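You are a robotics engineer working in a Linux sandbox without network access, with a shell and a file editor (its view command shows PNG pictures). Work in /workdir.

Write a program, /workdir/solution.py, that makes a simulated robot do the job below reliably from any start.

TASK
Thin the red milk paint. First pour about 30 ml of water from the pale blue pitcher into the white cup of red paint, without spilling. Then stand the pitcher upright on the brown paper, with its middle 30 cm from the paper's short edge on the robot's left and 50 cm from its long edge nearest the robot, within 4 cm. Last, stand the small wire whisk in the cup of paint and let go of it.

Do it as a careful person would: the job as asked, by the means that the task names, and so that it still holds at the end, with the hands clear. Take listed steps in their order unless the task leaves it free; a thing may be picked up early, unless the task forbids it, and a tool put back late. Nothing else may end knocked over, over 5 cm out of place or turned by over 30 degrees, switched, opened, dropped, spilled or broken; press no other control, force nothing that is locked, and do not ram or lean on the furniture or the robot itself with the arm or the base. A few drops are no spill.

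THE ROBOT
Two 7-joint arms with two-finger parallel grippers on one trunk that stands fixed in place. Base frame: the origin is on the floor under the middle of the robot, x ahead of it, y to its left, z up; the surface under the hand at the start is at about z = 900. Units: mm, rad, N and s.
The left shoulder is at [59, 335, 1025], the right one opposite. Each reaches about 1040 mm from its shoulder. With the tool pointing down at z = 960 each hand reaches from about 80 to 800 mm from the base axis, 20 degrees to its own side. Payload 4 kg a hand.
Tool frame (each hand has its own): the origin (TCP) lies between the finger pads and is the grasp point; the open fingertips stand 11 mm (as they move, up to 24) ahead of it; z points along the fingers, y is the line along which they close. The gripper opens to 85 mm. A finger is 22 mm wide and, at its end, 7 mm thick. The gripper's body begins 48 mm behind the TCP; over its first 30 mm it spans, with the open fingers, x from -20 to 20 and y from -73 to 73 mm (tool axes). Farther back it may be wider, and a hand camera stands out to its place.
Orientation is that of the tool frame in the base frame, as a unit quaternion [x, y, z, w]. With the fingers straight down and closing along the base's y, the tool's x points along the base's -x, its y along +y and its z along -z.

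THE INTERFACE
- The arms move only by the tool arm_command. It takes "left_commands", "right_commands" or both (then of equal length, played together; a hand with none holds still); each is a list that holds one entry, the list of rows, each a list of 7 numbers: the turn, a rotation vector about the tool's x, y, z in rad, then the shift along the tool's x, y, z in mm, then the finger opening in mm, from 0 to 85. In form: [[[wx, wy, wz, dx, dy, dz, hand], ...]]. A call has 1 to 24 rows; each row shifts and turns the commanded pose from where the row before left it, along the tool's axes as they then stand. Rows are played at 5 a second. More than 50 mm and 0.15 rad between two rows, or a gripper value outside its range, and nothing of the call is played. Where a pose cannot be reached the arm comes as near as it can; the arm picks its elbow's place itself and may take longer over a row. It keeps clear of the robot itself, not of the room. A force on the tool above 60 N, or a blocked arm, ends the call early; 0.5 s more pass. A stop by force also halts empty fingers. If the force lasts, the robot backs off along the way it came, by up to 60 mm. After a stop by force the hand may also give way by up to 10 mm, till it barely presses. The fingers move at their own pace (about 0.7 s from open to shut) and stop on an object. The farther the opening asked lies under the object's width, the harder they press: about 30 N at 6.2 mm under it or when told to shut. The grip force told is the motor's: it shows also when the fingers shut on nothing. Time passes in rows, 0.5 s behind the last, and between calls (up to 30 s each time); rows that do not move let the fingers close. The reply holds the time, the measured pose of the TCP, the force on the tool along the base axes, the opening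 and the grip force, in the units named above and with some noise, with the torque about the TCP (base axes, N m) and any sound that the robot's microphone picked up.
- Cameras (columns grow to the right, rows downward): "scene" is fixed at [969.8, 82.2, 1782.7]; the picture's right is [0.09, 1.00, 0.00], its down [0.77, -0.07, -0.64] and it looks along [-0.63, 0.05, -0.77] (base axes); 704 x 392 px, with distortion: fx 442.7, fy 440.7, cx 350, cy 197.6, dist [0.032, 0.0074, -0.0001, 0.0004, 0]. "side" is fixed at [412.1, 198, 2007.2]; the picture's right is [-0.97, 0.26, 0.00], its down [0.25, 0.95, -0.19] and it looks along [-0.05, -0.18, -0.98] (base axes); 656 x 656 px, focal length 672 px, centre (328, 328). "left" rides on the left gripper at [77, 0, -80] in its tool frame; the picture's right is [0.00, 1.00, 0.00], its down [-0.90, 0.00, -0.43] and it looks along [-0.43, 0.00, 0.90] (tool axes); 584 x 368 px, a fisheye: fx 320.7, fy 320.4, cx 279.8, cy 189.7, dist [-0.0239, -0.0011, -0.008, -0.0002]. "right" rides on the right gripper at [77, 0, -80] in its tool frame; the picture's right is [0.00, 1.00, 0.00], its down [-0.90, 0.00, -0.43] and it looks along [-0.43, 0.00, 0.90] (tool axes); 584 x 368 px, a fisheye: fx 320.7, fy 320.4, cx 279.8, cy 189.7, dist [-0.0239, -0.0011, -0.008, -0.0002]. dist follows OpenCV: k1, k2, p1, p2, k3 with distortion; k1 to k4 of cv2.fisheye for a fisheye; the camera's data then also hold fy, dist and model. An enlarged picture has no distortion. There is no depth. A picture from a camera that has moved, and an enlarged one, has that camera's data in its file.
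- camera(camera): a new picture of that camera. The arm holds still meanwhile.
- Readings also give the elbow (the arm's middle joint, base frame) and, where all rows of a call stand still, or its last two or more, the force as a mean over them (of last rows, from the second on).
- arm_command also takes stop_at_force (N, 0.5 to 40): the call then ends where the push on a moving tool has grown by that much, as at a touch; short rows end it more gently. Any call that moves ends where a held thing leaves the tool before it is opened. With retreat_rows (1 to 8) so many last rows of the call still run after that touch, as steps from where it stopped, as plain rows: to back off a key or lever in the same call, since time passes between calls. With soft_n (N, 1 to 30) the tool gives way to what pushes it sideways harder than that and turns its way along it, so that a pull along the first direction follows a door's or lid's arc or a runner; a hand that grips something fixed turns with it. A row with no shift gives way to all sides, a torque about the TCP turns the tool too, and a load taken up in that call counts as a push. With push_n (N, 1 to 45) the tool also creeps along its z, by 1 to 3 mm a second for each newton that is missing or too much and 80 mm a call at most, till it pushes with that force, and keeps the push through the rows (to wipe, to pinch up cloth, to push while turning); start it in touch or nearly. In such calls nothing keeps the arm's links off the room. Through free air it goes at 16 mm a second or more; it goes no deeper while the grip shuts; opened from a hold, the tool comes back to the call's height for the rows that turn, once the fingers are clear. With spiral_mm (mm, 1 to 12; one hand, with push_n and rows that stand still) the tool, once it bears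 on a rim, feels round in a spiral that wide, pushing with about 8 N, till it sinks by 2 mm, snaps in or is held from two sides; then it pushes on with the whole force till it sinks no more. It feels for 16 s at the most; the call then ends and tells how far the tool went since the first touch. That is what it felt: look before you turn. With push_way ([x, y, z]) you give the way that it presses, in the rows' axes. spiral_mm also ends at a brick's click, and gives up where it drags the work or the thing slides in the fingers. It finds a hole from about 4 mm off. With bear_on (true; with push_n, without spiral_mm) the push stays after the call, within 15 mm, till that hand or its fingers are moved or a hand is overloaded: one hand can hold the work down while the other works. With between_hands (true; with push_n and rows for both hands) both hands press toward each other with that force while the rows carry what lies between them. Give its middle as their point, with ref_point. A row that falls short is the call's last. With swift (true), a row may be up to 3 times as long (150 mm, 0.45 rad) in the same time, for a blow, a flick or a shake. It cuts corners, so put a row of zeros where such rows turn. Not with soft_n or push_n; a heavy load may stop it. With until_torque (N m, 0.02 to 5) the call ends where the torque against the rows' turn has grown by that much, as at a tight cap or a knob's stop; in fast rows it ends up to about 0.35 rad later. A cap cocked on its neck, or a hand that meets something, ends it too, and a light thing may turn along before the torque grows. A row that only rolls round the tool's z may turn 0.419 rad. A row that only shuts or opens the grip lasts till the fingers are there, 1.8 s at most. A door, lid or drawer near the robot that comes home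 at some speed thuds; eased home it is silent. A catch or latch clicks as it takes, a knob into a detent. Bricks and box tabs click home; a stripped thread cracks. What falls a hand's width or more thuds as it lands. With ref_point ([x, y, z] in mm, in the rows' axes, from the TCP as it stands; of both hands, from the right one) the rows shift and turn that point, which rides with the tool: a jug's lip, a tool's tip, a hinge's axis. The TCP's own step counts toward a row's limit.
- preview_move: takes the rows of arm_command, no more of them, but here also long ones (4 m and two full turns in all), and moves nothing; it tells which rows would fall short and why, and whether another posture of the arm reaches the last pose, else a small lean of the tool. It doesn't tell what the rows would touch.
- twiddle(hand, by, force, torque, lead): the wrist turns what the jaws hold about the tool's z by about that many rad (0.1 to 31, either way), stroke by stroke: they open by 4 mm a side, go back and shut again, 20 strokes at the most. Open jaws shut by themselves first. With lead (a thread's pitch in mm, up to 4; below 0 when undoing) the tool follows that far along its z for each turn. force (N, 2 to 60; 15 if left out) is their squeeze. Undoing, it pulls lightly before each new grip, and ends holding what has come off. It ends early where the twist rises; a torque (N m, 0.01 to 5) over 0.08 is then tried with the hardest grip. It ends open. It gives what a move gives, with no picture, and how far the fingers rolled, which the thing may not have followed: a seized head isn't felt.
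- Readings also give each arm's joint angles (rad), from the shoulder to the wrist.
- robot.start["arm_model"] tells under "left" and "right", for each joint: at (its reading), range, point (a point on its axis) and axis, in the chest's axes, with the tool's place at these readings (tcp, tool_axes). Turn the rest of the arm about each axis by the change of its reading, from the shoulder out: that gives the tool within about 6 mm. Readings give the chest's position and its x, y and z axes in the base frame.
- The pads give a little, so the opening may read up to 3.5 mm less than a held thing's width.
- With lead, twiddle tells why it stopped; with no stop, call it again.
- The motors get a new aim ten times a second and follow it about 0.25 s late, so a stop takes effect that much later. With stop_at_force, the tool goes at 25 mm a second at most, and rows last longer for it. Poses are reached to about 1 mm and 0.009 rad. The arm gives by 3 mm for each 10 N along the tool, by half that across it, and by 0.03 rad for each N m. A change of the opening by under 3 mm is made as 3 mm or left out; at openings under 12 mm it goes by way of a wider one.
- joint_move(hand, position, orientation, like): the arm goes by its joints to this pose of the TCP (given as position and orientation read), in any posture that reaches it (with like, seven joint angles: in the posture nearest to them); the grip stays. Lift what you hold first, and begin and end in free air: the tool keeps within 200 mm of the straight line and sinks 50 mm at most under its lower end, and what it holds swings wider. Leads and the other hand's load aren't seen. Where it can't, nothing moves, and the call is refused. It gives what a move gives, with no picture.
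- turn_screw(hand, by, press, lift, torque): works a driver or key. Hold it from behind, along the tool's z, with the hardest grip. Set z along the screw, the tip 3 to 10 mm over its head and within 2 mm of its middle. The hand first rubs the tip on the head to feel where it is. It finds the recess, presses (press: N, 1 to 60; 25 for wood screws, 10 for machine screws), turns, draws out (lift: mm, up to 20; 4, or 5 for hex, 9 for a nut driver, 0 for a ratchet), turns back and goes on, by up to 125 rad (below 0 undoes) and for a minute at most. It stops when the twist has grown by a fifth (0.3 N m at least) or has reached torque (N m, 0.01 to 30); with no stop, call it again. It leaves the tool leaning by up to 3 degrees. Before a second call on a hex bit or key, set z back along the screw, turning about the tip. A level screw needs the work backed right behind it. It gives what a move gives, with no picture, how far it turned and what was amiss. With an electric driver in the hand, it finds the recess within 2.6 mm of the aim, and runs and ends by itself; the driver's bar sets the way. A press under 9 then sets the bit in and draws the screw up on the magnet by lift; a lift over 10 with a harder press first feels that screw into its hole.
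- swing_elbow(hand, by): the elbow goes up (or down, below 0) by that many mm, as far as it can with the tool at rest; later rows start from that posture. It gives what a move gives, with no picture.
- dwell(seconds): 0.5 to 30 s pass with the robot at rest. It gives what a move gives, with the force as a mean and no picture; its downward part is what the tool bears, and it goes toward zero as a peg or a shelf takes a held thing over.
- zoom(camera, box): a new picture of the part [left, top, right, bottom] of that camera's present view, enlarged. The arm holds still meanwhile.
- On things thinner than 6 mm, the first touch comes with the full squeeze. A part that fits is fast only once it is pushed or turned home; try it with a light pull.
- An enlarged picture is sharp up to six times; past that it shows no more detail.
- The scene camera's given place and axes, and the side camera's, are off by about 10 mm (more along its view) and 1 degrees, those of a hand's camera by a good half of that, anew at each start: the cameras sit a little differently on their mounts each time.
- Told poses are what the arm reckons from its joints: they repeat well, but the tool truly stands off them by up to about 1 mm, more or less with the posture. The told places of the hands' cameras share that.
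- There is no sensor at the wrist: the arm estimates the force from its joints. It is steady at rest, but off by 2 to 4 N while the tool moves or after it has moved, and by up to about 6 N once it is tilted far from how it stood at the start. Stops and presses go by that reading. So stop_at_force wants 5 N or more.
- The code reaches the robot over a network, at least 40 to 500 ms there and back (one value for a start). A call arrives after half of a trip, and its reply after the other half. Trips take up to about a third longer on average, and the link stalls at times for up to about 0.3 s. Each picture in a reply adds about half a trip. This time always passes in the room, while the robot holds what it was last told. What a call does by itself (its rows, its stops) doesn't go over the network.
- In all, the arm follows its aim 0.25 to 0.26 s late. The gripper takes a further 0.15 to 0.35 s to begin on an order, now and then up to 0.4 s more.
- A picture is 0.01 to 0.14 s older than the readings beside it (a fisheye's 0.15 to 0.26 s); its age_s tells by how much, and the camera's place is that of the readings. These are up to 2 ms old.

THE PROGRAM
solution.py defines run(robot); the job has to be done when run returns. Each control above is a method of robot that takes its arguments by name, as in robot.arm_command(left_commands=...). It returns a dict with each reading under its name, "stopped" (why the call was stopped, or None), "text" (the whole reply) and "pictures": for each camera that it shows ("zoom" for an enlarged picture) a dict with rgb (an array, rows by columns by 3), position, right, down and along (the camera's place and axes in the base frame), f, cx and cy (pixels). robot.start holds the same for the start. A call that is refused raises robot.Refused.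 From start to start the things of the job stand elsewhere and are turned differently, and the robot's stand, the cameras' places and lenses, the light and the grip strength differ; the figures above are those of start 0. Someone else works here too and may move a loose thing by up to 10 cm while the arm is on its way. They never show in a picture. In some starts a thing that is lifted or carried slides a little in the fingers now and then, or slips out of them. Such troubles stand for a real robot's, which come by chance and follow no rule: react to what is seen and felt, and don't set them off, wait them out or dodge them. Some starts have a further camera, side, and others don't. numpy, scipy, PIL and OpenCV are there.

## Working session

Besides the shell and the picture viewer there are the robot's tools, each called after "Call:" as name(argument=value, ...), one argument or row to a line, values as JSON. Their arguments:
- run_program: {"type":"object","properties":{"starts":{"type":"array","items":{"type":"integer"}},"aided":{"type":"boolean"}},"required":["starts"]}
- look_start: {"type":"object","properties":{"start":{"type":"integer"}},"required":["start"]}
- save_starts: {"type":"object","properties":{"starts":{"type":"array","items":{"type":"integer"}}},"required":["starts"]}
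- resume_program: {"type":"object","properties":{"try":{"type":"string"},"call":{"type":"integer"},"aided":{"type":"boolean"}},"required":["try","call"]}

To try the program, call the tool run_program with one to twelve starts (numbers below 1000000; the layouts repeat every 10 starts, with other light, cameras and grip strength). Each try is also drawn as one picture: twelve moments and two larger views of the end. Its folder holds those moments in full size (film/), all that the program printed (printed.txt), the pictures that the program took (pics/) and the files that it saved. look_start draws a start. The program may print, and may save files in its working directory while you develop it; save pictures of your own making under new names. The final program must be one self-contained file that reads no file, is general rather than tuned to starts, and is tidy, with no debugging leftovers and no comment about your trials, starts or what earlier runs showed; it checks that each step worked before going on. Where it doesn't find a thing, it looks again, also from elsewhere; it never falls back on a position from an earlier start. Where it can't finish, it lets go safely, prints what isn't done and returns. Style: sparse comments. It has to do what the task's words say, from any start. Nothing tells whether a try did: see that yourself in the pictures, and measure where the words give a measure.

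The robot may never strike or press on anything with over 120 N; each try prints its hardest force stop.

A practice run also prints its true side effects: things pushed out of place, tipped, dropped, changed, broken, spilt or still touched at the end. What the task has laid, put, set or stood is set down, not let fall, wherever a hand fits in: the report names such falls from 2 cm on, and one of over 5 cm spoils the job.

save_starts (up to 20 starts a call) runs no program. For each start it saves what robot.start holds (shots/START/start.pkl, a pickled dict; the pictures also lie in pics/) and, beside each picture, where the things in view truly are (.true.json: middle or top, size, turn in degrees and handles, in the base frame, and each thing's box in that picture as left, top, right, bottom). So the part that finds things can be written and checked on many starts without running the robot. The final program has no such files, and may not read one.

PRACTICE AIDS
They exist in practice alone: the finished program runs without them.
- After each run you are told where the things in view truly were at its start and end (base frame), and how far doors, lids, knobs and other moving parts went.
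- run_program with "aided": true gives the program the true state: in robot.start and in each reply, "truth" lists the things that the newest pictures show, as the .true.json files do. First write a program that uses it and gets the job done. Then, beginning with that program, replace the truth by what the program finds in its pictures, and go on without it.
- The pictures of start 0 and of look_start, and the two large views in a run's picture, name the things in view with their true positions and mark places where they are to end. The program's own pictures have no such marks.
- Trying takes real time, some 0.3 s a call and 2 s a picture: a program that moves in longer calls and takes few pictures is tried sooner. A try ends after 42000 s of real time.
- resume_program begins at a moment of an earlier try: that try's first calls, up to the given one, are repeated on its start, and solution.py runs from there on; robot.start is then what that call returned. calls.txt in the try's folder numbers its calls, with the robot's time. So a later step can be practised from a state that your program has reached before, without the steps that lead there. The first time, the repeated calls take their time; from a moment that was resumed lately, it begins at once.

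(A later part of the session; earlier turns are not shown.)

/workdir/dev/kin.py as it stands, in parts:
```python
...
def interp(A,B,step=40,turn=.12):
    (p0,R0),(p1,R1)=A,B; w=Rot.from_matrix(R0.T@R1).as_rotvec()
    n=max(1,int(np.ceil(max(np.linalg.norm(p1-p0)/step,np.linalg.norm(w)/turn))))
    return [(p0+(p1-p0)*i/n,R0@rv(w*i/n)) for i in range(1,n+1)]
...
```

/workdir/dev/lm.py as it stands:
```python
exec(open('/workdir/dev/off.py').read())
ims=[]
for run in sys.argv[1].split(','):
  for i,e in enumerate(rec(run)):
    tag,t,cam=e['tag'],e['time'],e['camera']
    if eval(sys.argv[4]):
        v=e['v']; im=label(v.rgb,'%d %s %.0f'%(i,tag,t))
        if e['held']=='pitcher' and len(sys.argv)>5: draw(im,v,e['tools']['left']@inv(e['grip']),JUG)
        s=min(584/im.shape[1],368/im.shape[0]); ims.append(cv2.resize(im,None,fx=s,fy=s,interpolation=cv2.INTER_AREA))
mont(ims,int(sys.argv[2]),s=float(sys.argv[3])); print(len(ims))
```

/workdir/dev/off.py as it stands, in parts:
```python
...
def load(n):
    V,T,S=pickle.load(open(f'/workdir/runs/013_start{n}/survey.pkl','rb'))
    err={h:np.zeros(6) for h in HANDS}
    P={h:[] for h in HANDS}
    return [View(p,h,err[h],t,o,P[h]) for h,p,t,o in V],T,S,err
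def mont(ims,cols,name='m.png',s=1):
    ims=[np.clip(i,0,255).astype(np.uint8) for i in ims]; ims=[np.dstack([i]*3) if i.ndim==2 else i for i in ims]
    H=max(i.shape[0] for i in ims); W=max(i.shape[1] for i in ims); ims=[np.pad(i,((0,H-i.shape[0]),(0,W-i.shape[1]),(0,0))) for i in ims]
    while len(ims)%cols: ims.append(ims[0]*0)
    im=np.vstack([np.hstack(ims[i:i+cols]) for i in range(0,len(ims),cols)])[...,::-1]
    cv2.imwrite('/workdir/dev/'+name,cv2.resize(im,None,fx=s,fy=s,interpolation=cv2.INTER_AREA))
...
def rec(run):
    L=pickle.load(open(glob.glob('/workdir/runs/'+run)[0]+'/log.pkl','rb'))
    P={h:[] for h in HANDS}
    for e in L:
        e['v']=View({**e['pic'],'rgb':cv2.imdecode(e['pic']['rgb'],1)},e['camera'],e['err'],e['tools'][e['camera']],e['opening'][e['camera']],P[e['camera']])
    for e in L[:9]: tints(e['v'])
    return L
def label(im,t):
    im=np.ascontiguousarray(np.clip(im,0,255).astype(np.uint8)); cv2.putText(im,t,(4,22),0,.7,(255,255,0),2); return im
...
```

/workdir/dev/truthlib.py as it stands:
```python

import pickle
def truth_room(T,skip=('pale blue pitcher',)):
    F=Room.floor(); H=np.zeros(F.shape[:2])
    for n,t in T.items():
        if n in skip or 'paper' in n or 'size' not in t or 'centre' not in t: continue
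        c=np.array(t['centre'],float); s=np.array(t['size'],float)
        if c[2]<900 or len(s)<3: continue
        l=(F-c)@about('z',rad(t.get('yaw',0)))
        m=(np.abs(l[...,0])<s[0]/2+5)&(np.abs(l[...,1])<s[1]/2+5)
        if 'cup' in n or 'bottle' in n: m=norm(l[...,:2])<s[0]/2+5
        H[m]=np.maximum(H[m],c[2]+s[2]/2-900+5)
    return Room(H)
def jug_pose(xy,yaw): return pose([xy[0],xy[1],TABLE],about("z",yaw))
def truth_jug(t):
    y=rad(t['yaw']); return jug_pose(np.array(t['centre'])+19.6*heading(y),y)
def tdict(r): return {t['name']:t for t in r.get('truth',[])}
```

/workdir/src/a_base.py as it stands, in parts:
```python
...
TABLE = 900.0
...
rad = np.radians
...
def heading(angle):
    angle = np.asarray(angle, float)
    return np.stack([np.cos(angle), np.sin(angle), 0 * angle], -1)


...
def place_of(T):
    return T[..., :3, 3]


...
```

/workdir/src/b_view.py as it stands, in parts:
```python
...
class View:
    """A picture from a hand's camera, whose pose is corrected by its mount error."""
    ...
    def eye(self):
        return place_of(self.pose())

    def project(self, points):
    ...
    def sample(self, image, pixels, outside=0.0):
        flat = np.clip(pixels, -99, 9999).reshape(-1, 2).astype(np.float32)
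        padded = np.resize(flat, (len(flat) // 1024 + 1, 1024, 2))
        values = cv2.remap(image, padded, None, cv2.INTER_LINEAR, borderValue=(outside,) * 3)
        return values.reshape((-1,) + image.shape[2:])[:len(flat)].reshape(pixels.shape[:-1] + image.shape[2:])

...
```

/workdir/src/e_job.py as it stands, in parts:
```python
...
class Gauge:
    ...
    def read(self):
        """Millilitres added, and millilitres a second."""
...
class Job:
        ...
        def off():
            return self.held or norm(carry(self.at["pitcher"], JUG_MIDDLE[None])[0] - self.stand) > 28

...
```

Call:
run_program(
  starts=[201,211,221,202,212,222,208,218,228,200,214,229],
  aided=true,
)

```text
start 201: the program ran to its end; ended at 346 s after 195 calls; force stops 0; side effects: pitcher tipped; spilled 290 ml or g; spilled 88 ml, which were soaked up; pitcher was dropped, not set down; something was spilt; picture: runs/036_start201/film.png
truly, at the start (base frame, mm): pale blue pitcher middle [510.0, 370.0, 978.0], turned 89.0 degrees; paint cup middle [502.0, -71.0, 938.0], turned -75.0 degrees; papered table top top [540.0, -300.0, 900.0], turned -90.0 degrees; mini whisk middle [316.0, 1.0, 912.0], turned -6.0 degrees; bottle cap middle [326.0, 323.0, 1030.0], turned -28.0 degrees; bonding agent bottle middle [326.0, 323.0, 967.0], turned -28.0 degrees; two-inch paint brush middle [405.0, 57.0, 907.0], turned 4.0 degrees; used measuring scoop middle [356.0, 231.0, 918.0], turned -90.0 degrees; kraft paper sheet middle [534.0, -316.0, 900.0], its own corners [[172.0, 411.0, 900.0], [165.0, -1039.0, 900.0], [887.0, -1044.0, 900.0], [888.0, 435.0, 900.0]], 100% lying open
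truly, at the end (base frame, mm): pale blue pitcher middle [799.0, -125.0, 953.0], turned -119.0 degrees; paint cup middle [497.0, -79.0, 944.0], turned 144.0 degrees; papered table top top [540.0, -300.0, 900.0], turned -90.0 degrees; mini whisk middle [317.0, 1.0, 912.0], turned -6.0 degrees; bottle cap middle [326.0, 323.0, 1030.0], turned -28.0 degrees; kraft paper sheet middle [534.0, -316.0, 900.0], its own corners [[172.0, 411.0, 900.0], [165.0, -1039.0, 900.0], [887.0, -1044.0, 900.0], [888.0, 435.0, 900.0]], 100% lying open; two-inch paint brush middle [405.0, 57.0, 907.0], turned 4.0 degrees; bonding agent bottle middle [326.0, 323.0, 967.0], turned -28.0 degrees; half-painted board middle [504.0, -424.0, 910.0], turned -21.0 degrees; white mixing cup middle [280.0, 595.0, 938.0], turned -90.0 degrees; used measuring scoop middle [356.0, 231.0, 918.0], turned -90.0 degrees

start 211: the program ran to its end; ended at 251 s after 182 calls; force stops 0; side effects: pitcher tipped; spilled 8 ml, which were soaked up; pitcher is still touched; picture: runs/036_start211/film.png
truly, at the start (base frame, mm): pale blue pitcher middle [510.0, 370.0, 978.0], turned 89.0 degrees; paint cup middle [502.0, -71.0, 938.0], turned -75.0 degrees; papered table top top [540.0, -300.0, 900.0], turned -90.0 degrees; mini whisk middle [316.0, 1.0, 912.0], turned -6.0 degrees; white mixing cup middle [280.0, 595.0, 938.0], turned -90.0 degrees; kitchen scale tare button middle [238.0, 729.0, 919.0], slid to -0.0 (shut 0.0, open 2.0); bottle cap middle [326.0, 323.0, 1030.0], turned -28.0 degrees; two-inch paint brush middle [405.0, 57.0, 907.0], turned 4.0 degrees; kitchen scale middle [320.0, 790.0, 909.0], turned -86.0 degrees; powder spoon middle [475.0, 700.0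, 909.0], turned -87.0 degrees; bonding agent bottle middle [326.0, 323.0, 967.0], turned -28.0 degrees; yellow mixing cup middle [580.0, 600.0, 938.0], turned -90.0 degrees; kraft paper sheet middle [534.0, -316.0, 900.0], its own corners [[172.0, 411.0, 900.0], [165.0, -1039.0, 900.0], [887.0, -1044.0, 900.0], [888.0, 435.0, 900.0]], 100% lying open; mixer switch middle [424.0, 922.0, 933.0], slid to 0.0 (shut 0.0, open 12.0); used measuring scoop middle [356.0, 231.0, 918.0], turned -90.0 degrees; cordless paint mixer middle [423.0, 922.0, 915.0], turned -90.0 degrees
truly, at the end (base frame, mm): pale blue pitcher middle [647.0, -83.0, 1050.0], turned 173.0 degrees; paint cup middle [496.0, -88.0, 938.0], turned -79.0 degrees; papered table top top [540.0, -300.0, 900.0], turned -90.0 degrees; mini whisk middle [316.0, 1.0, 912.0], turned -6.0 degrees; kraft paper sheet middle [534.0, -316.0, 900.0], its own corners [[172.0, 411.0, 900.0], [165.0, -1039.0, 900.0], [887.0, -1044.0, 900.0], [888.0, 435.0, 900.0]], 100% lying open; two-inch paint brush middle [405.0, 57.0, 907.0], turned 4.0 degrees; half-painted board middle [504.0, -424.0, 910.0], turned -21.0 degrees; used measuring scoop middle [356.0, 231.0, 918.0], turned -90.0 degrees
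truly, parts that move: kitchen scale tare button slides from 0 (shut) to 2 (open) mm: -0 at the start, -0 to -0 on the way, -0 at the end; mixer switch slides from 0 (shut) to 12 (open) mm: 0 at the start, 0 to 0 on the way, 0 at the end

start 221: the program ran to its end; ended at 266 s after 179 calls; force stops 0; side effects: pitcher tipped; spilled 7 ml, which were soaked up; pitcher is still touched; picture: runs/036_start221/film.png
truly, at the start (base frame, mm): pale blue pitcher middle [510.0, 370.0, 978.0], turned 89.0 degrees; paint cup middle [502.0, -71.0, 938.0], turned -75.0 degrees; papered table top top [540.0, -300.0, 900.0], turned -90.0 degrees; mini whisk middle [316.0, 1.0, 912.0], turned -6.0 degrees; bottle cap middle [326.0, 323.0, 1030.0], turned -28.0 degrees; bonding agent bottle middle [326.0, 323.0, 967.0], turned -28.0 degrees; used measuring scoop middle [356.0, 231.0, 918.0], turned -90.0 degrees; two-inch paint brush middle [405.0, 57.0, 907.0], turned 4.0 degrees; kraft paper sheet middle [534.0, -316.0, 900.0], its own corners [[172.0, 411.0, 900.0], [165.0, -1039.0, 900.0], [887.0, -1044.0, 900.0], [888.0, 435.0, 900.0]], 100% lying open
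truly, at the end (base frame, mm): pale blue pitcher middle [650.0, -87.0, 1049.0], turned 172.0 degrees; paint cup middle [501.0, -72.0, 938.0], turned -78.0 degrees; papered table top top [540.0, -300.0, 900.0], turned -90.0 degrees; mini whisk middle [316.0, 1.0, 912.0], turned -6.0 degrees; kraft paper sheet middle [534.0, -316.0, 900.0], its own corners [[172.0, 411.0, 900.0], [165.0, -1039.0, 900.0], [887.0, -1044.0, 900.0], [888.0, 435.0, 900.0]], 100% lying open; two-inch paint brush middle [405.0, 57.0, 907.0], turned 4.0 degrees; half-painted board middle [504.0, -425.0, 910.0], turned -21.0 degrees

start 202: the program ran to its end; ended at 238 s after 211 calls; force stops 0; side effects: spilled 6 ml, which were soaked up; pitcher is still touched; picture: runs/036_start202/film.png
truly, at the start (base frame, mm): pale blue pitcher middle [535.0, 141.0, 978.0], turned -105.0 degrees; paint cup middle [521.0, -184.0, 938.0], turned 108.0 degrees; papered table top top [540.0, -400.0, 900.0], turned -90.0 degrees; mini whisk middle [316.0, -99.0, 912.0], turned -6.0 degrees; bottle cap middle [326.0, 223.0, 1030.0], turned -28.0 degrees; bonding agent bottle middle [326.0, 223.0, 967.0], turned -28.0 degrees; used measuring scoop middle [356.0, 131.0, 918.0], turned -90.0 degrees; two-inch paint brush middle [405.0, -43.0, 907.0], turned 4.0 degrees
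truly, at the end (base frame, mm): pale blue pitcher middle [661.0, -143.0, 1051.0], turned -166.0 degrees; paint cup middle [521.0, -186.0, 938.0], turned 107.0 degrees; papered table top top [540.0, -400.0, 900.0], turned -90.0 degrees; mini whisk middle [316.0, -99.0, 912.0], turned -6.0 degrees; kraft paper sheet middle [534.0, -416.0, 900.0], its own corners [[172.0, 311.0, 900.0], [165.0, -1139.0, 900.0], [887.0, -1144.0, 900.0], [888.0, 335.0, 900.0]], 100% lying open; two-inch paint brush middle [405.0, -43.0, 907.0], turned 4.0 degrees; half-painted board middle [504.0, -525.0, 910.0], turned -21.0 degrees
truly, parts that move: kitchen scale tare button slides from 0 (shut) to 2 (open) mm: -0 at the start, -0 to -0 on the way, -0 at the end

start 212: the program ran to its end; ended at 234 s after 191 calls; force stops 0; side effects: pitcher tipped; spilled 5 ml, which were soaked up; pitcher is still touched; picture: runs/036_start212/film.png
truly, at the start (base frame, mm): pale blue pitcher middle [535.0, 141.0, 978.0], turned -105.0 degrees; paint cup middle [521.0, -184.0, 938.0], turned 108.0 degrees; papered table top top [540.0, -400.0, 900.0], turned -90.0 degrees; mini whisk middle [316.0, -99.0, 912.0], turned -6.0 degrees; bottle cap middle [326.0, 223.0, 1030.0], turned -28.0 degrees; bonding agent bottle middle [326.0, 223.0, 967.0], turned -28.0 degrees; used measuring scoop middle [356.0, 131.0, 918.0], turned -90.0 degrees; two-inch paint brush middle [405.0, -43.0, 907.0], turned 4.0 degrees; kraft paper sheet middle [534.0, -416.0, 900.0], its own corners [[172.0, 311.0, 900.0], [165.0, -1139.0, 900.0], [887.0, -1144.0, 900.0], [888.0, 335.0, 900.0]], 100% lying open
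truly, at the end (base frame, mm): pale blue pitcher middle [666.0, -143.0, 1049.0], turned -165.0 degrees; paint cup middle [522.0, -186.0, 938.0], turned 107.0 degrees; papered table top top [540.0, -400.0, 900.0], turned -90.0 degrees; mini whisk middle [316.0, -99.0, 912.0], turned -6.0 degrees; kraft paper sheet middle [534.0, -416.0, 900.0], its own corners [[172.0, 311.0, 900.0], [165.0, -1139.0, 900.0], [887.0, -1144.0, 900.0], [888.0, 335.0, 900.0]], 100% lying open; two-inch paint brush middle [405.0, -43.0, 907.0], turned 4.0 degrees; half-painted board middle [504.0, -525.0, 910.0], turned -21.0 degrees
truly, parts that move: kitchen scale tare button slides from 0 (shut) to 2 (open) mm: -0 at the start, -0 to -0 on the way, -0 at the end

start 222: the program ran to its end; ended at 255 s after 190 calls; force stops 0; side effects: pitcher tipped; spilled 6 ml, which were soaked up; pitcher is still touched; picture: runs/036_start222/film.png
truly, at the start (base frame, mm): pale blue pitcher middle [535.0, 141.0, 978.0], turned -105.0 degrees; paint cup middle [521.0, -184.0, 938.0], turned 108.0 degrees; papered table top top [540.0, -400.0, 900.0], turned -90.0 degrees; mini whisk middle [316.0, -99.0, 912.0], turned -6.0 degrees; bottle cap middle [326.0, 223.0, 1030.0], turned -28.0 degrees; bonding agent bottle middle [326.0, 223.0, 967.0], turned -28.0 degrees; used measuring scoop middle [356.0, 131.0, 918.0], turned -90.0 degrees; two-inch paint brush middle [405.0, -43.0, 907.0], turned 4.0 degrees; kraft paper sheet middle [534.0, -416.0, 900.0], its own corners [[172.0, 311.0, 900.0], [165.0, -1139.0, 900.0], [887.0, -1144.0, 900.0], [888.0, 335.0, 900.0]], 100% lying open
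truly, at the end (base frame, mm): pale blue pitcher middle [667.0, -147.0, 1047.0], turned -166.0 degrees; paint cup middle [521.0, -185.0, 938.0], turned 112.0 degrees; papered table top top [540.0, -400.0, 900.0], turned -90.0 degrees; mini whisk middle [316.0, -99.0, 912.0], turned -6.0 degrees; kraft paper sheet middle [534.0, -416.0, 900.0], its own corners [[172.0, 311.0, 900.0], [165.0, -1139.0, 900.0], [887.0, -1144.0, 900.0], [888.0, 335.0, 900.0]], 100% lying open; two-inch paint brush middle [405.0, -43.0, 907.0], turned 4.0 degrees; half-painted board middle [504.0, -524.0, 910.0], turned -21.0 degrees
truly, parts that move: kitchen scale tare button slides from 0 (shut) to 2 (open) mm: -0 at the start, -0 to -0 on the way, -0 at the end

start 208: the program ran to its end; ended at 306 s after 197 calls; force stops 0; side effects: pitcher tipped; spilled 6 ml, which were soaked up; pitcher is still touched; picture: runs/036_start208/film.png
truly, at the start (base frame, mm): pale blue pitcher middle [647.0, 269.0, 978.0], turned -70.0 degrees; paint cup middle [291.0, -153.0, 938.0], turned 99.0 degrees; papered table top top [540.0, -300.0, 900.0], turned -90.0 degrees; mini whisk middle [316.0, 1.0, 912.0], turned -6.0 degrees; white mixing cup middle [280.0, 595.0, 938.0], turned -90.0 degrees; bottle cap middle [326.0, 323.0, 1030.0], turned -28.0 degrees; kitchen scale tare button middle [238.0, 729.0, 919.0], slid to -0.0 (shut 0.0, open 2.0); powder spoon middle [475.0, 700.0, 909.0], turned -87.0 degrees; bonding agent bottle middle [326.0, 323.0, 967.0], turned -28.0 degrees; kitchen scale middle [320.0, 790.0, 909.0], turned -86.0 degrees; two-inch paint brush middle [405.0, 57.0, 907.0], turned 4.0 degrees; yellow mixing cup middle [580.0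, 600.0, 938.0], turned -90.0 degrees; kraft paper sheet middle [534.0, -316.0, 900.0], its own corners [[172.0, 411.0, 900.0], [165.0, -1039.0, 900.0], [887.0, -1044.0, 900.0], [888.0, 435.0, 900.0]], 100% lying open; used measuring scoop middle [356.0, 231.0, 918.0], turned -90.0 degrees; mixer switch middle [424.0, 922.0, 933.0], slid to 0.0 (shut 0.0, open 12.0); powder tub middle [590.0, 810.0, 943.0], turned -55.0 degrees
truly, at the end (base frame, mm): pale blue pitcher middle [150.0, -186.0, 1048.0], turned 13.0 degrees; paint cup middle [291.0, -158.0, 938.0], turned 103.0 degrees; papered table top top [540.0, -300.0, 900.0], turned -90.0 degrees; mini whisk middle [316.0, 1.0, 912.0], turned -6.0 degrees; kraft paper sheet middle [534.0, -316.0, 900.0], its own corners [[172.0, 411.0, 900.0], [165.0, -1039.0, 900.0], [887.0, -1044.0, 900.0], [888.0, 435.0, 900.0]], 100% lying open; half-painted board middle [504.0, -425.0, 910.0], turned -21.0 degrees; two-inch paint brush middle [405.0, 57.0, 907.0], turned 4.0 degrees
truly, parts that move: kitchen scale tare button slides from 0 (shut) to 2 (open) mm: -0 at the start, -0 to -0 on the way, -0 at the end; mixer switch slides from 0 (shut) to 12 (open) mm: 0 at the start, 0 to 0 on the way, 0 at the end

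start 218: the program ran to its end; ended at 288 s after 219 calls; force stops 0; side effects: pitcher tipped; spilled 6 ml, which were soaked up; pitcher is still touched; picture: runs/036_start218/film.png
truly, at the start (base frame, mm): pale blue pitcher middle [647.0, 269.0, 978.0], turned -70.0 degrees; paint cup middle [291.0, -153.0, 938.0], turned 99.0 degrees; papered table top top [540.0, -300.0, 900.0], turned -90.0 degrees; mini whisk middle [316.0, 1.0, 912.0], turned -6.0 degrees; white mixing cup middle [280.0, 595.0, 938.0], turned -90.0 degrees; bottle cap middle [326.0, 323.0, 1030.0], turned -28.0 degrees; kitchen scale tare button middle [238.0, 729.0, 919.0], slid to -0.0 (shut 0.0, open 2.0); powder spoon middle [475.0, 700.0, 909.0], turned -87.0 degrees; bonding agent bottle middle [326.0, 323.0, 967.0], turned -28.0 degrees; kitchen scale middle [320.0, 790.0, 909.0], turned -86.0 degrees; two-inch paint brush middle [405.0, 57.0, 907.0], turned 4.0 degrees; yellow mixing cup middle [580.0, 600.0, 938.0], turned -90.0 degrees; kraft paper sheet middle [534.0, -316.0, 900.0], its own corners [[172.0, 411.0, 900.0], [165.0, -1039.0, 900.0], [887.0, -1044.0, 900.0], [888.0, 435.0, 900.0]], 100% lying open; used measuring scoop middle [356.0, 231.0, 918.0], turned -90.0 degrees; mixer switch middle [424.0, 922.0, 933.0], slid to 0.0 (shut 0.0, open 12.0); powder tub middle [590.0, 810.0, 943.0], turned -55.0 degrees
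truly, at the end (base frame, mm): pale blue pitcher middle [160.0, -192.0, 1049.0], turned 14.0 degrees; paint cup middle [287.0, -152.0, 938.0], turned 97.0 degrees; papered table top top [540.0, -300.0, 900.0], turned -90.0 degrees; mini whisk middle [316.0, 1.0, 912.0], turned -6.0 degrees; kraft paper sheet middle [534.0, -316.0, 900.0], its own corners [[172.0, 411.0, 900.0], [165.0, -1039.0, 900.0], [887.0, -1044.0, 900.0], [888.0, 435.0, 900.0]], 100% lying open; half-painted board middle [504.0, -425.0, 910.0], turned -21.0 degrees; two-inch paint brush middle [405.0, 57.0, 907.0], turned 4.0 degrees
truly, parts that move: kitchen scale tare button slides from 0 (shut) to 2 (open) mm: -0 at the start, -0 to -0 on the way, -0 at the end; mixer switch slides from 0 (shut) to 12 (open) mm: 0 at the start, 0 to 0 on the way, 0 at the end

start 228: the program ran to its end; ended at 357 s after 198 calls; force stops 0; side effects: pitcher tipped; spilled 8 ml, which were soaked up; pitcher is still touched; picture: runs/036_start228/film.png
truly, at the start (base frame, mm): pale blue pitcher middle [647.0, 269.0, 978.0], turned -70.0 degrees; paint cup middle [291.0, -153.0, 938.0], turned 99.0 degrees; papered table top top [540.0, -300.0, 900.0], turned -90.0 degrees; mini whisk middle [316.0, 1.0, 912.0], turned -6.0 degrees; white mixing cup middle [280.0, 595.0, 938.0], turned -90.0 degrees; bottle cap middle [326.0, 323.0, 1030.0], turned -28.0 degrees; kitchen scale tare button middle [238.0, 729.0, 919.0], slid to -0.0 (shut 0.0, open 2.0); powder spoon middle [475.0, 700.0, 909.0], turned -87.0 degrees; bonding agent bottle middle [326.0, 323.0, 967.0], turned -28.0 degrees; kitchen scale middle [320.0, 790.0, 909.0], turned -86.0 degrees; two-inch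 paint brush middle [405.0, 57.0, 907.0], turned 4.0 degrees; yellow mixing cup middle [580.0, 600.0, 938.0], turned -90.0 degrees; kraft paper sheet middle [534.0, -316.0, 900.0], its own corners [[172.0, 411.0, 900.0], [165.0, -1039.0, 900.0], [887.0, -1044.0, 900.0], [888.0, 435.0, 900.0]], 100% lying open; used measuring scoop middle [356.0, 231.0, 918.0], turned -90.0 degrees; mixer switch middle [424.0, 922.0, 933.0], slid to 0.0 (shut 0.0, open 12.0); powder tub middle [590.0, 810.0, 943.0], turned -55.0 degrees
truly, at the end (base frame, mm): pale blue pitcher middle [155.0, -187.0, 1053.0], turned 13.0 degrees; paint cup middle [289.0, -156.0, 938.0], turned 102.0 degrees; papered table top top [540.0, -300.0, 900.0], turned -90.0 degrees; mini whisk middle [316.0, 1.0, 912.0], turned -6.0 degrees; kraft paper sheet middle [534.0, -316.0, 900.0], its own corners [[172.0, 411.0, 900.0], [165.0, -1039.0, 900.0], [887.0, -1044.0, 900.0], [888.0, 435.0, 900.0]], 100% lying open; half-painted board middle [504.0, -425.0, 910.0], turned -21.0 degrees; two-inch paint brush middle [405.0, 57.0, 907.0], turned 4.0 degrees
truly, parts that move: kitchen scale tare button slides from 0 (shut) to 2 (open) mm: -0 at the start, -0 to -0 on the way, -0 at the end; mixer switch slides from 0 (shut) to 12 (open) mm: 0 at the start, 0 to 0 on the way, 0 at the end

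start 200: the program ran to its end; ended at 242 s after 209 calls; force stops 0; side effects: pitcher tipped; spilled 5 ml, which were soaked up; pitcher is still touched; picture: runs/036_start200/film.png
truly, at the start (base frame, mm): pale blue pitcher middle [627.0, 249.0, 978.0], turned 99.0 degrees; paint cup middle [358.0, -216.0, 938.0], turned -148.0 degrees; papered table top top [540.0, -350.0, 900.0], turned -90.0 degrees; mini whisk middle [316.0, -49.0, 912.0], turned -6.0 degrees; white mixing cup middle [280.0, 545.0, 938.0], turned -90.0 degrees; kitchen scale tare button middle [238.0, 679.0, 919.0], slid to -0.0 (shut 0.0, open 2.0); bottle cap middle [326.0, 273.0, 1030.0], turned -28.0 degrees; powder spoon middle [475.0, 650.0, 909.0], turned -87.0 degrees; kitchen scale middle [320.0, 740.0, 909.0], turned -86.0 degrees; two-inch paint brush middle [405.0, 7.0, 907.0], turned 4.0 degrees; yellow mixing cup middle [580.0, 550.0, 938.0], turned -90.0 degrees; bonding agent bottle middle [326.0, 273.0, 967.0], turned -28.0 degrees; kraft paper sheet middle [534.0, -366.0, 900.0], its own corners [[172.0, 361.0, 900.0], [165.0, -1089.0, 900.0], [887.0, -1094.0, 900.0], [888.0, 385.0, 900.0]], 100% lying open; powder tub middle [590.0, 760.0, 943.0], turned -55.0 degrees; mixer switch middle [424.0, 872.0, 933.0], slid to 0.0 (shut 0.0, open 12.0); cordless paint mixer middle [423.0, 872.0, 915.0], turned -90.0 degrees
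truly, at the end (base frame, mm): pale blue pitcher middle [501.0, -205.0, 1049.0], turned -172.0 degrees; paint cup middle [354.0, -218.0, 938.0], turned -151.0 degrees; papered table top top [540.0, -350.0, 900.0], turned -90.0 degrees; mini whisk middle [317.0, -49.0, 912.0], turned -6.0 degrees; kraft paper sheet middle [534.0, -366.0, 900.0], its own corners [[172.0, 361.0, 900.0], [165.0, -1089.0, 900.0], [887.0, -1094.0, 900.0], [888.0, 385.0, 900.0]], 100% lying open; half-painted board middle [504.0, -474.0, 910.0], turned -21.0 degrees; two-inch paint brush middle [405.0, 7.0, 907.0], turned 4.0 degrees
truly, parts that move: kitchen scale tare button slides from 0 (shut) to 2 (open) mm: -0 at the start, -0 to -0 on the way, -0 at the end; mixer switch slides from 0 (shut) to 12 (open) mm: 0 at the start, 0 to 0 on the way, 0 at the end

start 214: the program ran to its end; ended at 258 s after 179 calls; force stops 0; side effects: spilled 7 ml, which were soaked up; pitcher is still touched; picture: runs/036_start214/film.png
truly, at the start (base frame, mm): pale blue pitcher middle [568.0, 288.0, 978.0], turned 160.0 degrees; paint cup middle [498.0, -144.0, 938.0], turned 154.0 degrees; papered table top top [540.0, -300.0, 900.0], turned -90.0 degrees; mini whisk middle [316.0, 1.0, 912.0], turned -6.0 degrees; bottle cap middle [326.0, 323.0, 1030.0], turned -28.0 degrees; bonding agent bottle middle [326.0, 323.0, 967.0], turned -28.0 degrees; used measuring scoop middle [356.0, 231.0, 918.0], turned -90.0 degrees; two-inch paint brush middle [405.0, 57.0, 907.0], turned 4.0 degrees; kraft paper sheet middle [534.0, -316.0, 900.0], its own corners [[172.0, 411.0, 900.0], [165.0, -1039.0, 900.0], [887.0, -1044.0, 900.0], [888.0, 435.0, 900.0]],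 100% lying open; half-painted board middle [504.0, -425.0, 910.0], turned -21.0 degrees
truly, at the end (base frame, mm): pale blue pitcher middle [645.0, -131.0, 1049.0], turned -169.0 degrees; paint cup middle [495.0, -154.0, 938.0], turned 151.0 degrees; papered table top top [540.0, -300.0, 900.0], turned -90.0 degrees; mini whisk middle [317.0, 1.0, 912.0], turned -6.0 degrees; kraft paper sheet middle [534.0, -316.0, 900.0], its own corners [[172.0, 411.0, 900.0], [165.0, -1039.0, 900.0], [887.0, -1044.0, 900.0], [888.0, 435.0, 900.0]], 100% lying open; half-painted board middle [504.0, -425.0, 910.0], turned -21.0 degrees; two-inch paint brush middle [405.0, 57.0, 907.0], turned 4.0 degrees

start 229: the program ran to its end; ended at 268 s after 171 calls; force stops 0; side effects: pitcher tipped; spilled 9 ml, which were soaked up; pitcher is still touched; picture: runs/036_start229/film.png
truly, at the start (base frame, mm): pale blue pitcher middle [562.0, 248.0, 978.0], turned -61.0 degrees; paint cup middle [524.0, -175.0, 938.0], turned -102.0 degrees; papered table top top [540.0, -400.0, 900.0], turned -90.0 degrees; mini whisk middle [316.0, -99.0, 912.0], turned -6.0 degrees; white mixing cup middle [280.0, 495.0, 938.0], turned -90.0 degrees; kitchen scale tare button middle [238.0, 629.0, 919.0], slid to -0.0 (shut 0.0, open 2.0); kitchen scale middle [320.0, 690.0, 909.0], turned -86.0 degrees; powder spoon middle [475.0, 600.0, 909.0], turned -87.0 degrees; two-inch paint brush middle [405.0, -43.0, 907.0], turned 4.0 degrees; yellow mixing cup middle [580.0, 500.0, 938.0], turned -90.0 degrees; bottle cap middle [326.0, 223.0, 1030.0], turned -28.0 degrees; mixer switch middle [424.0, 822.0, 933.0], slid to 0.0 (shut 0.0, open 12.0);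 cordless paint mixer middle [423.0, 822.0, 915.0], turned -90.0 degrees; powder tub middle [590.0, 710.0, 943.0], turned -55.0 degrees; bonding agent bottle middle [326.0, 223.0, 967.0], turned -28.0 degrees; used measuring scoop middle [356.0, 131.0, 918.0], turned -90.0 degrees
truly, at the end (base frame, mm): pale blue pitcher middle [673.0, -178.0, 1052.0], turned 177.0 degrees; paint cup middle [524.0, -177.0, 938.0], turned -106.0 degrees; mini whisk middle [317.0, -99.0, 912.0], turned -6.0 degrees; kraft paper sheet middle [534.0, -416.0, 900.0], its own corners [[172.0, 311.0, 900.0], [165.0, -1139.0, 900.0], [887.0, -1144.0, 900.0], [888.0, 335.0, 900.0]], 100% lying open; two-inch paint brush middle [405.0, -43.0, 907.0], turned 4.0 degrees; half-painted board middle [504.0, -525.0, 910.0], turned -21.0 degrees; used measuring scoop middle [356.0, 131.0, 918.0], turned -90.0 degrees
truly, parts that move: kitchen scale tare button slides from 0 (shut) to 2 (open) mm: -0 at the start, -0 to -0 on the way, -0 at the end; mixer switch slides from 0 (shut) to 12 (open) mm: 0 at the start, 0 to 0 on the way, 0 at the end
```

```bash
cd /workdir; grep -v -E " Fz [-0-9.]+ z |confirm" runs/036_start201/out.txt | sed 's/\[50[0-9].*real/real/' | cut -c1-150 | awk '!/gauge/ || NR%2==0' | tail -62
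```

```text
 56.7 survey 9 pitcher err [1.5 0.7 0. ] yaw 0.5 tilt 0.0/0 cup err [1.5 0. ] tilt 0 whisk err [0.8 0.5] tilt 4 [661. 122. 900.]
 56.7 holds 90 [-70] [0.35]
 83.3 travel right {'index': 53.0, 'bearing': -100, 'ease': 1.0, 'cost': 0.81}
110.9 press -100 16 [ 3.  -1.2 30.4] 0.5
127.8 travel left {'index': 5.0, 'yaw': 174, 'ease': 0.68, 'cost': 0.3}
143.6 grip err [ 0.9 -0.4  0. ] yaw 0.6 tilt 1.1/1 sh [77 77 76 76 77 69] turn [-1.1 -0.4 -0.8] mm 0.5 open 58.9 z 22
146.0 way pitcher {'yaw': 173, 'swing': 1.47, 'ease': 0.83, 'cost': 0.07} open 58.9
149.7 grip err [ 0.3 -0.4  0.5] yaw 0.9 tilt 2.3/1 sh [78 78 77 78 77 70] turn [ 0.4 -0.1 -1. ] mm 1.0 open 58.9 z 34
154.8 grip err [-0.5 -1.   0.8] yaw -0.6 tilt 27.7/28 sh [82 83 81 83 80 69] turn [ 0.1  0.2 -3.3] mm 6.6 open 58.9 z 55
159.2 grip err [ 0.4 -0.   1.2] yaw 0.0 tilt 38.6/39 sh [83 83 82 83 82 72] turn [-0.1 -0.2 -3.1] mm 6.2 open 58.9 z 78
162.0 SAMPLE 0 30
162.0 base 40.9
169.1 gauge tilt 57.7 ml 0.7 0.0 Fz 30 58.9 real 592
172.5 gauge tilt 60.3 ml 0.7 0.0 Fz 31 58.9 real 680
176.1 gauge tilt 62.4 ml 1.1 0.0 Fz 30 58.9 real 797
180.7 gauge tilt 64.8 ml 0.4 0.0 Fz 30 58.9 real 952
184.9 gauge tilt 67.4 ml -2.8 0.1 Fz 30 58.9 real 1154
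188.3 gauge tilt 69.6 ml 7.5 5.6 Fz 30 58.9 real 1316
192.2 gauge tilt 71.1 ml 34.4 6.1 Fz 30 58.9 real 1494
198.9 gauge tilt 61.2 ml 43.0 1.0 Fz 30 58.4 real 1655
198.9 SETTLED 0 30 43.0
202.7 SAMPLE 1 12
202.7 base 44.7
206.2 gauge tilt 69.9 ml -2.5 0.0 Fz 12 58.4 real 1846
209.7 gauge tilt 71.9 ml 5.3 3.9 Fz 12 58.4 real 2007
214.3 gauge tilt 63.7 ml 20.9 3.3 Fz 12 58.4 real 2202
218.8 SETTLED 1 12 25.9
222.5 SAMPLE 2 19
222.5 base 48.3
227.7 gauge tilt 73.3 ml -0.4 0.8 Fz 20 58.4 real 2482
231.2 gauge tilt 74.8 ml 20.9 7.7 Fz 20 58.4 real 2634
237.9 gauge tilt 65.0 ml 26.6 1.0 Fz 19 58.4 real 2778
237.9 SETTLED 2 19 26.6
241.6 SAMPLE 3 30
241.6 base 52.2
245.8 gauge tilt 73.7 ml -3.0 0.0 Fz 32 58.4 real 2945
249.3 gauge tilt 75.9 ml 3.5 2.4 Fz 32 58.4 real 3089
253.1 gauge tilt 67.4 ml 19.9 2.9 Fz 32 58.4 real 3252
257.6 SETTLED 3 30 25.2
261.4 SAMPLE 4 12
261.4 base 55.0
266.5 gauge tilt 76.9 ml -1.8 0.7 Fz 11 58.4 real 3481
270.0 gauge tilt 79.4 ml 14.6 6.3 Fz 11 58.4 real 3625
276.7 gauge tilt 69.8 ml 26.3 1.3 Fz 11 58.0 real 3730
276.7 SETTLED 4 12 26.3
280.5 SAMPLE 5 19
280.5 base 58.5
284.8 STOP arm_command stopped in row 6 (left hand): the held thing left the tool; the commanded pose i
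297.8 searching pitcher share 0.73
Stopped: did not find the pitcher. Not done: pour the water; stand the pitcher on its place; stand the whisk in the cup.
342.4 freed real 5386
345.3 cup {'name': 'paint cup', 'centre': [500.0, -76.0, 941.0], 'size': [114.0, 111.0, 75.0], 'yaw': -121.0, 'tilt': 4, 'foot_top_z': [898.0, 983.0]}
345.3 end real 98.6 min
```

```bash
cd /workdir; for d in runs/036_*; do echo "${d#*start}: $(grep -h ' press ' $d/out.txt | tr -s ' ' | cut -d' ' -f3,4 | tr '\n' ' ') $(grep SETTLED $d/out.txt | awk '{printf "%sN:%s ", $4,$5}') $(grep -h -E 'again|Stopped|end real' $d/out.txt | cut -c1-50 | tr '\n' '|')"; done
```

```text
200: press -90  30N:27.0 12N:23.1 19N:20.9 30N:18.5 12N:19.5 19N:17.0  241.6 end real 66.3 min|
201: -100 16  30N:43.0 12N:25.9 19N:26.6 30N:25.2 12N:26.3  Stopped: did not find the pitcher. Not done: pour |345.3 end real 98.6 min|
202: press -120  30N:28.0 12N:20.9 19N:17.8 30N:17.8 12N:23.1 19N:16.3  237.5 end real 66.6 min|
208: -80 8  30N:32.7 12N:21.3 19N:22.4 30N:21.7 12N:24.5 19N:24.8  305.3 end real 74.8 min|
211: press -110  12N:39.4 19N:27.7 30N:23.8 12N:21.7 19N:23.1 30N:20.6  251.1 end real 71.9 min|
212: press -120  12N:28.8 19N:20.2 30N:27.7 12N:22.7 19N:22.0 30N:21.7  233.4 end real 65.7 min|
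214: press -110  12N:35.9 19N:19.5 30N:20.9 12N:20.9 19N:22.7 30N:23.8  257.7 end real 70.0 min|
218: -80 8  12N:33.4 19N:22.7 30N:21.3 12N:22.0 19N:23.4 30N:17.4  287.8 end real 69.8 min|
221: press -110  19N:38.7 30N:19.2 12N:22.7 19N:23.4 30N:24.8 12N:24.5  266.0 end real 68.9 min|
222: press -120  19N:30.2 30N:16.0 12N:19.2 19N:25.9 30N:23.8 12N:24.5  254.5 end real 72.0 min|
228: -80 8  19N:35.9 30N:30.9 12N:28.8 19N:24.8 30N:25.2 12N:26.3  356.5 end real 79.1 min|
229: press -120  19N:36.2 30N:21.7 12N:24.8 19N:27.3 30N:24.8 12N:24.8  267.2 end real 81.8 min|
```

```bash
cd /workdir; cat > dev/t45.py <<'E'
exec(open('/workdir/dev/off.py').read())
ims=[]
for d in sorted(glob.glob('/workdir/runs/'+sys.argv[1]+'*'),key=lambda s:(s[-1],s)):
    run=d.split('/')[-1]; L=[e for e in rec(run) if e['tag'] in('read','__init__') and e['v'].model is None]
    F=[l.split()[-1] for l in open(d+'/out.txt') if 'SAMPLE' in l]
    starts=[i for i,e in enumerate(L) if e['tag']=='__init__']+[len(L)]
    for k in range(6):
        if k+1<len(starts) and starts[k+1]-starts[k]>4:
            e=L[starts[k+1]-3]; im=cv2.resize(e['v'].rgb*1.3,(240,125),interpolation=cv2.INTER_AREA); ims.append(label(im,'%s %sN'%(run[-3:],F[k])))
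        else: ims.append(np.zeros((125,240,3)))
mont(ims,6,s=1)
E
python3 dev/t45.py 036
```

```text
(no output)
```

View /workdir/dev/m.png

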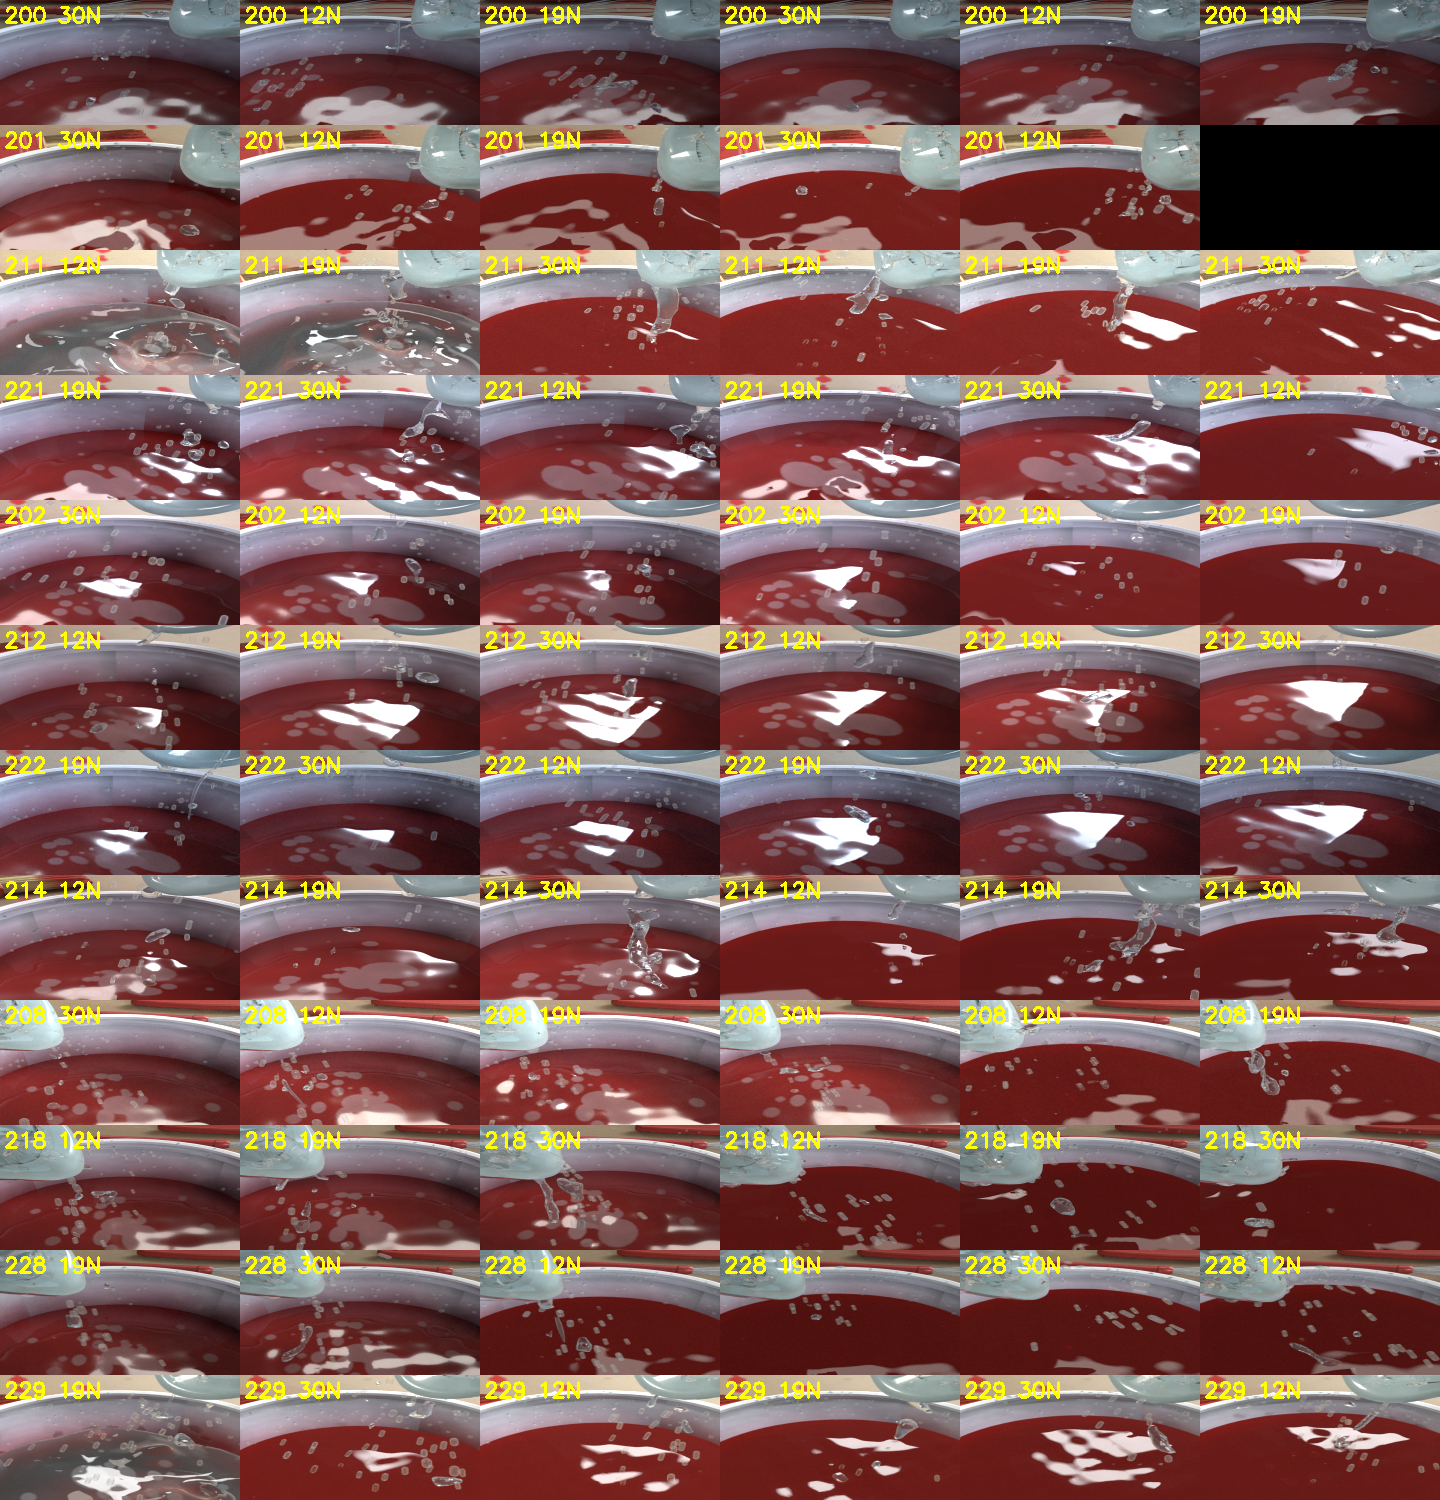

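```bash
cd /workdir; cat > dev/t46.py <<'E'
exec(open('/workdir/dev/off.py').read())
import json,re
for d in sorted(glob.glob('/workdir/runs/036*')):
    J=json.load(open(d+'/pics/000_scene.json')); fs=sorted(glob.glob(d+'/scene_*.png'))
    F=[cv2.GaussianBlur(cv2.imread(f)[...,::-1].astype(np.float32),(0,0),1.) for f in fs]
    v=View({**J,'rgb':F[0]},'scene',np.zeros(6),np.eye(4),0,[])
    L=pickle.load(open(d+'/log.pkl','rb')); cup=place_of(L[-1]['at']['cup'])[:2]
    r=np.arange(0,600,4.)+2; P=np.r_[cup,TABLE]+r[:,None,None]*heading(rad(np.arange(0,360,2.))); px=v.project(P)
    ok=(px>2).all(-1)&(px<v.size-2).all(-1)&(P[...,0]>185)&(P[...,0]<875)&(P[...,1]<300)
    A=np.log(v.sample(F[0],px)+5); ref=np.median(A[ok&(r[:,None]<300)],0); ok&=(np.abs((A-ref)[...,0]-(A-ref)[...,2])<.1)&(np.abs(A-ref)[...,1]<.4)
    out=[]
    for im in F[1:]:
        dd=np.log(v.sample(im,px)+5)-A; m=ok&(np.abs(dd[...,1]-np.median(dd[...,1][ok]))<.3); e=dd[...,0]-dd[...,1]
        prof=np.array([np.median(e[i][m[i]]) if m[i].sum()>8 else np.nan for i in range(len(r))]); good=~np.isnan(prof)&(r>70); prof=np.interp(r,r[good],prof[good]); prof-=np.median(prof[r>480])
        prof[np.abs(prof)<.006]=0; out.append('%.1f'%((prof*2*np.pi*r*4)[r<480].sum()/3000))
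    c=[(tuple(int(x) for x in e['truth']['paint cup']['centre'][:2])+(int(e['truth']['paint cup']['yaw']),),e['time']) for e in L if 'paint cup' in e['truth']]
    ch=[c[0]]+[b for a,b in zip(c,c[1:]) if a[0]!=b[0]]
    print(d[-3:],*out,'|',' '.join('%.0f:%d,%d/%d'%(t,*p) for p,t in ch[:1]+ch[1:][-5:]))
E
python3 dev/t46.py; python3 dev/lm.py 036_start201 4 .62 "t>274"
```

```text
200 0.0 0.0 0.0 0.0 0.0 0.0 | 6:358,-216/-148 106:357,-215/-148 162:358,-216/-148 162:357,-216/-148 204:357,-217/-148 242:354,-218/-151
201 9.2 12.6 0.3 7.2 7.5 | 14:502,-71/-75 222:502,-73/-75 261:502,-75/-76 280:502,-74/-76 307:502,-74/-75 345:500,-76/-121
202 1.1 0.6 0.6 0.2 1.3 -0.0 | 13:521,-184/108 162:521,-185/108 175:521,-184/108 200:521,-186/108 214:521,-185/108 238:521,-186/107
208 -0.3 -0.5 -0.5 -0.5 0.0 0.3 | 6:291,-153/99 180:290,-152/99 221:291,-153/99 251:290,-153/99 266:291,-156/98 305:291,-158/104
211 2.0 3.6 -0.2 0.0 0.0 0.0 | 5:502,-71/-75 107:503,-71/-76 251:496,-88/-78
212 0.2 0.0 0.0 0.0 0.0 0.0 | 13:521,-184/108 168:522,-184/108 182:521,-185/108 233:522,-186/107
214 1.0 0.7 0.1 1.0 0.7 0.0 | 14:498,-144/154 188:499,-144/154 203:498,-145/154 233:498,-144/154 258:495,-154/151
218 0.4 -0.0 -0.1 0.7 -0.0 -0.1 | 6:291,-153/99 226:290,-153/99 236:290,-152/99 239:288,-153/99 241:288,-152/99 288:287,-152/97
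221 0.3 0.3 -0.0 -0.1 -0.0 0.1 | 13:502,-71/-75 145:502,-70/-75 192:502,-72/-75 223:502,-71/-75 239:501,-73/-75 266:501,-72/-77
222 0.6 0.6 0.0 0.0 0.0 0.0 | 13:521,-184/108 168:521,-184/107 230:521,-185/107 254:521,-185/113
228 0.4 -0.0 -0.2 -0.1 -0.1 0.6 | 6:291,-153/99 189:290,-153/99 242:291,-153/99 250:290,-153/99 269:290,-154/99 356:289,-156/103
229 1.6 1.4 0.0 0.0 0.0 1.0 | 6:524,-175/-102 207:525,-175/-101 222:525,-175/-102 231:525,-175/-101 239:524,-176/-101 267:524,-177/-108
11
```

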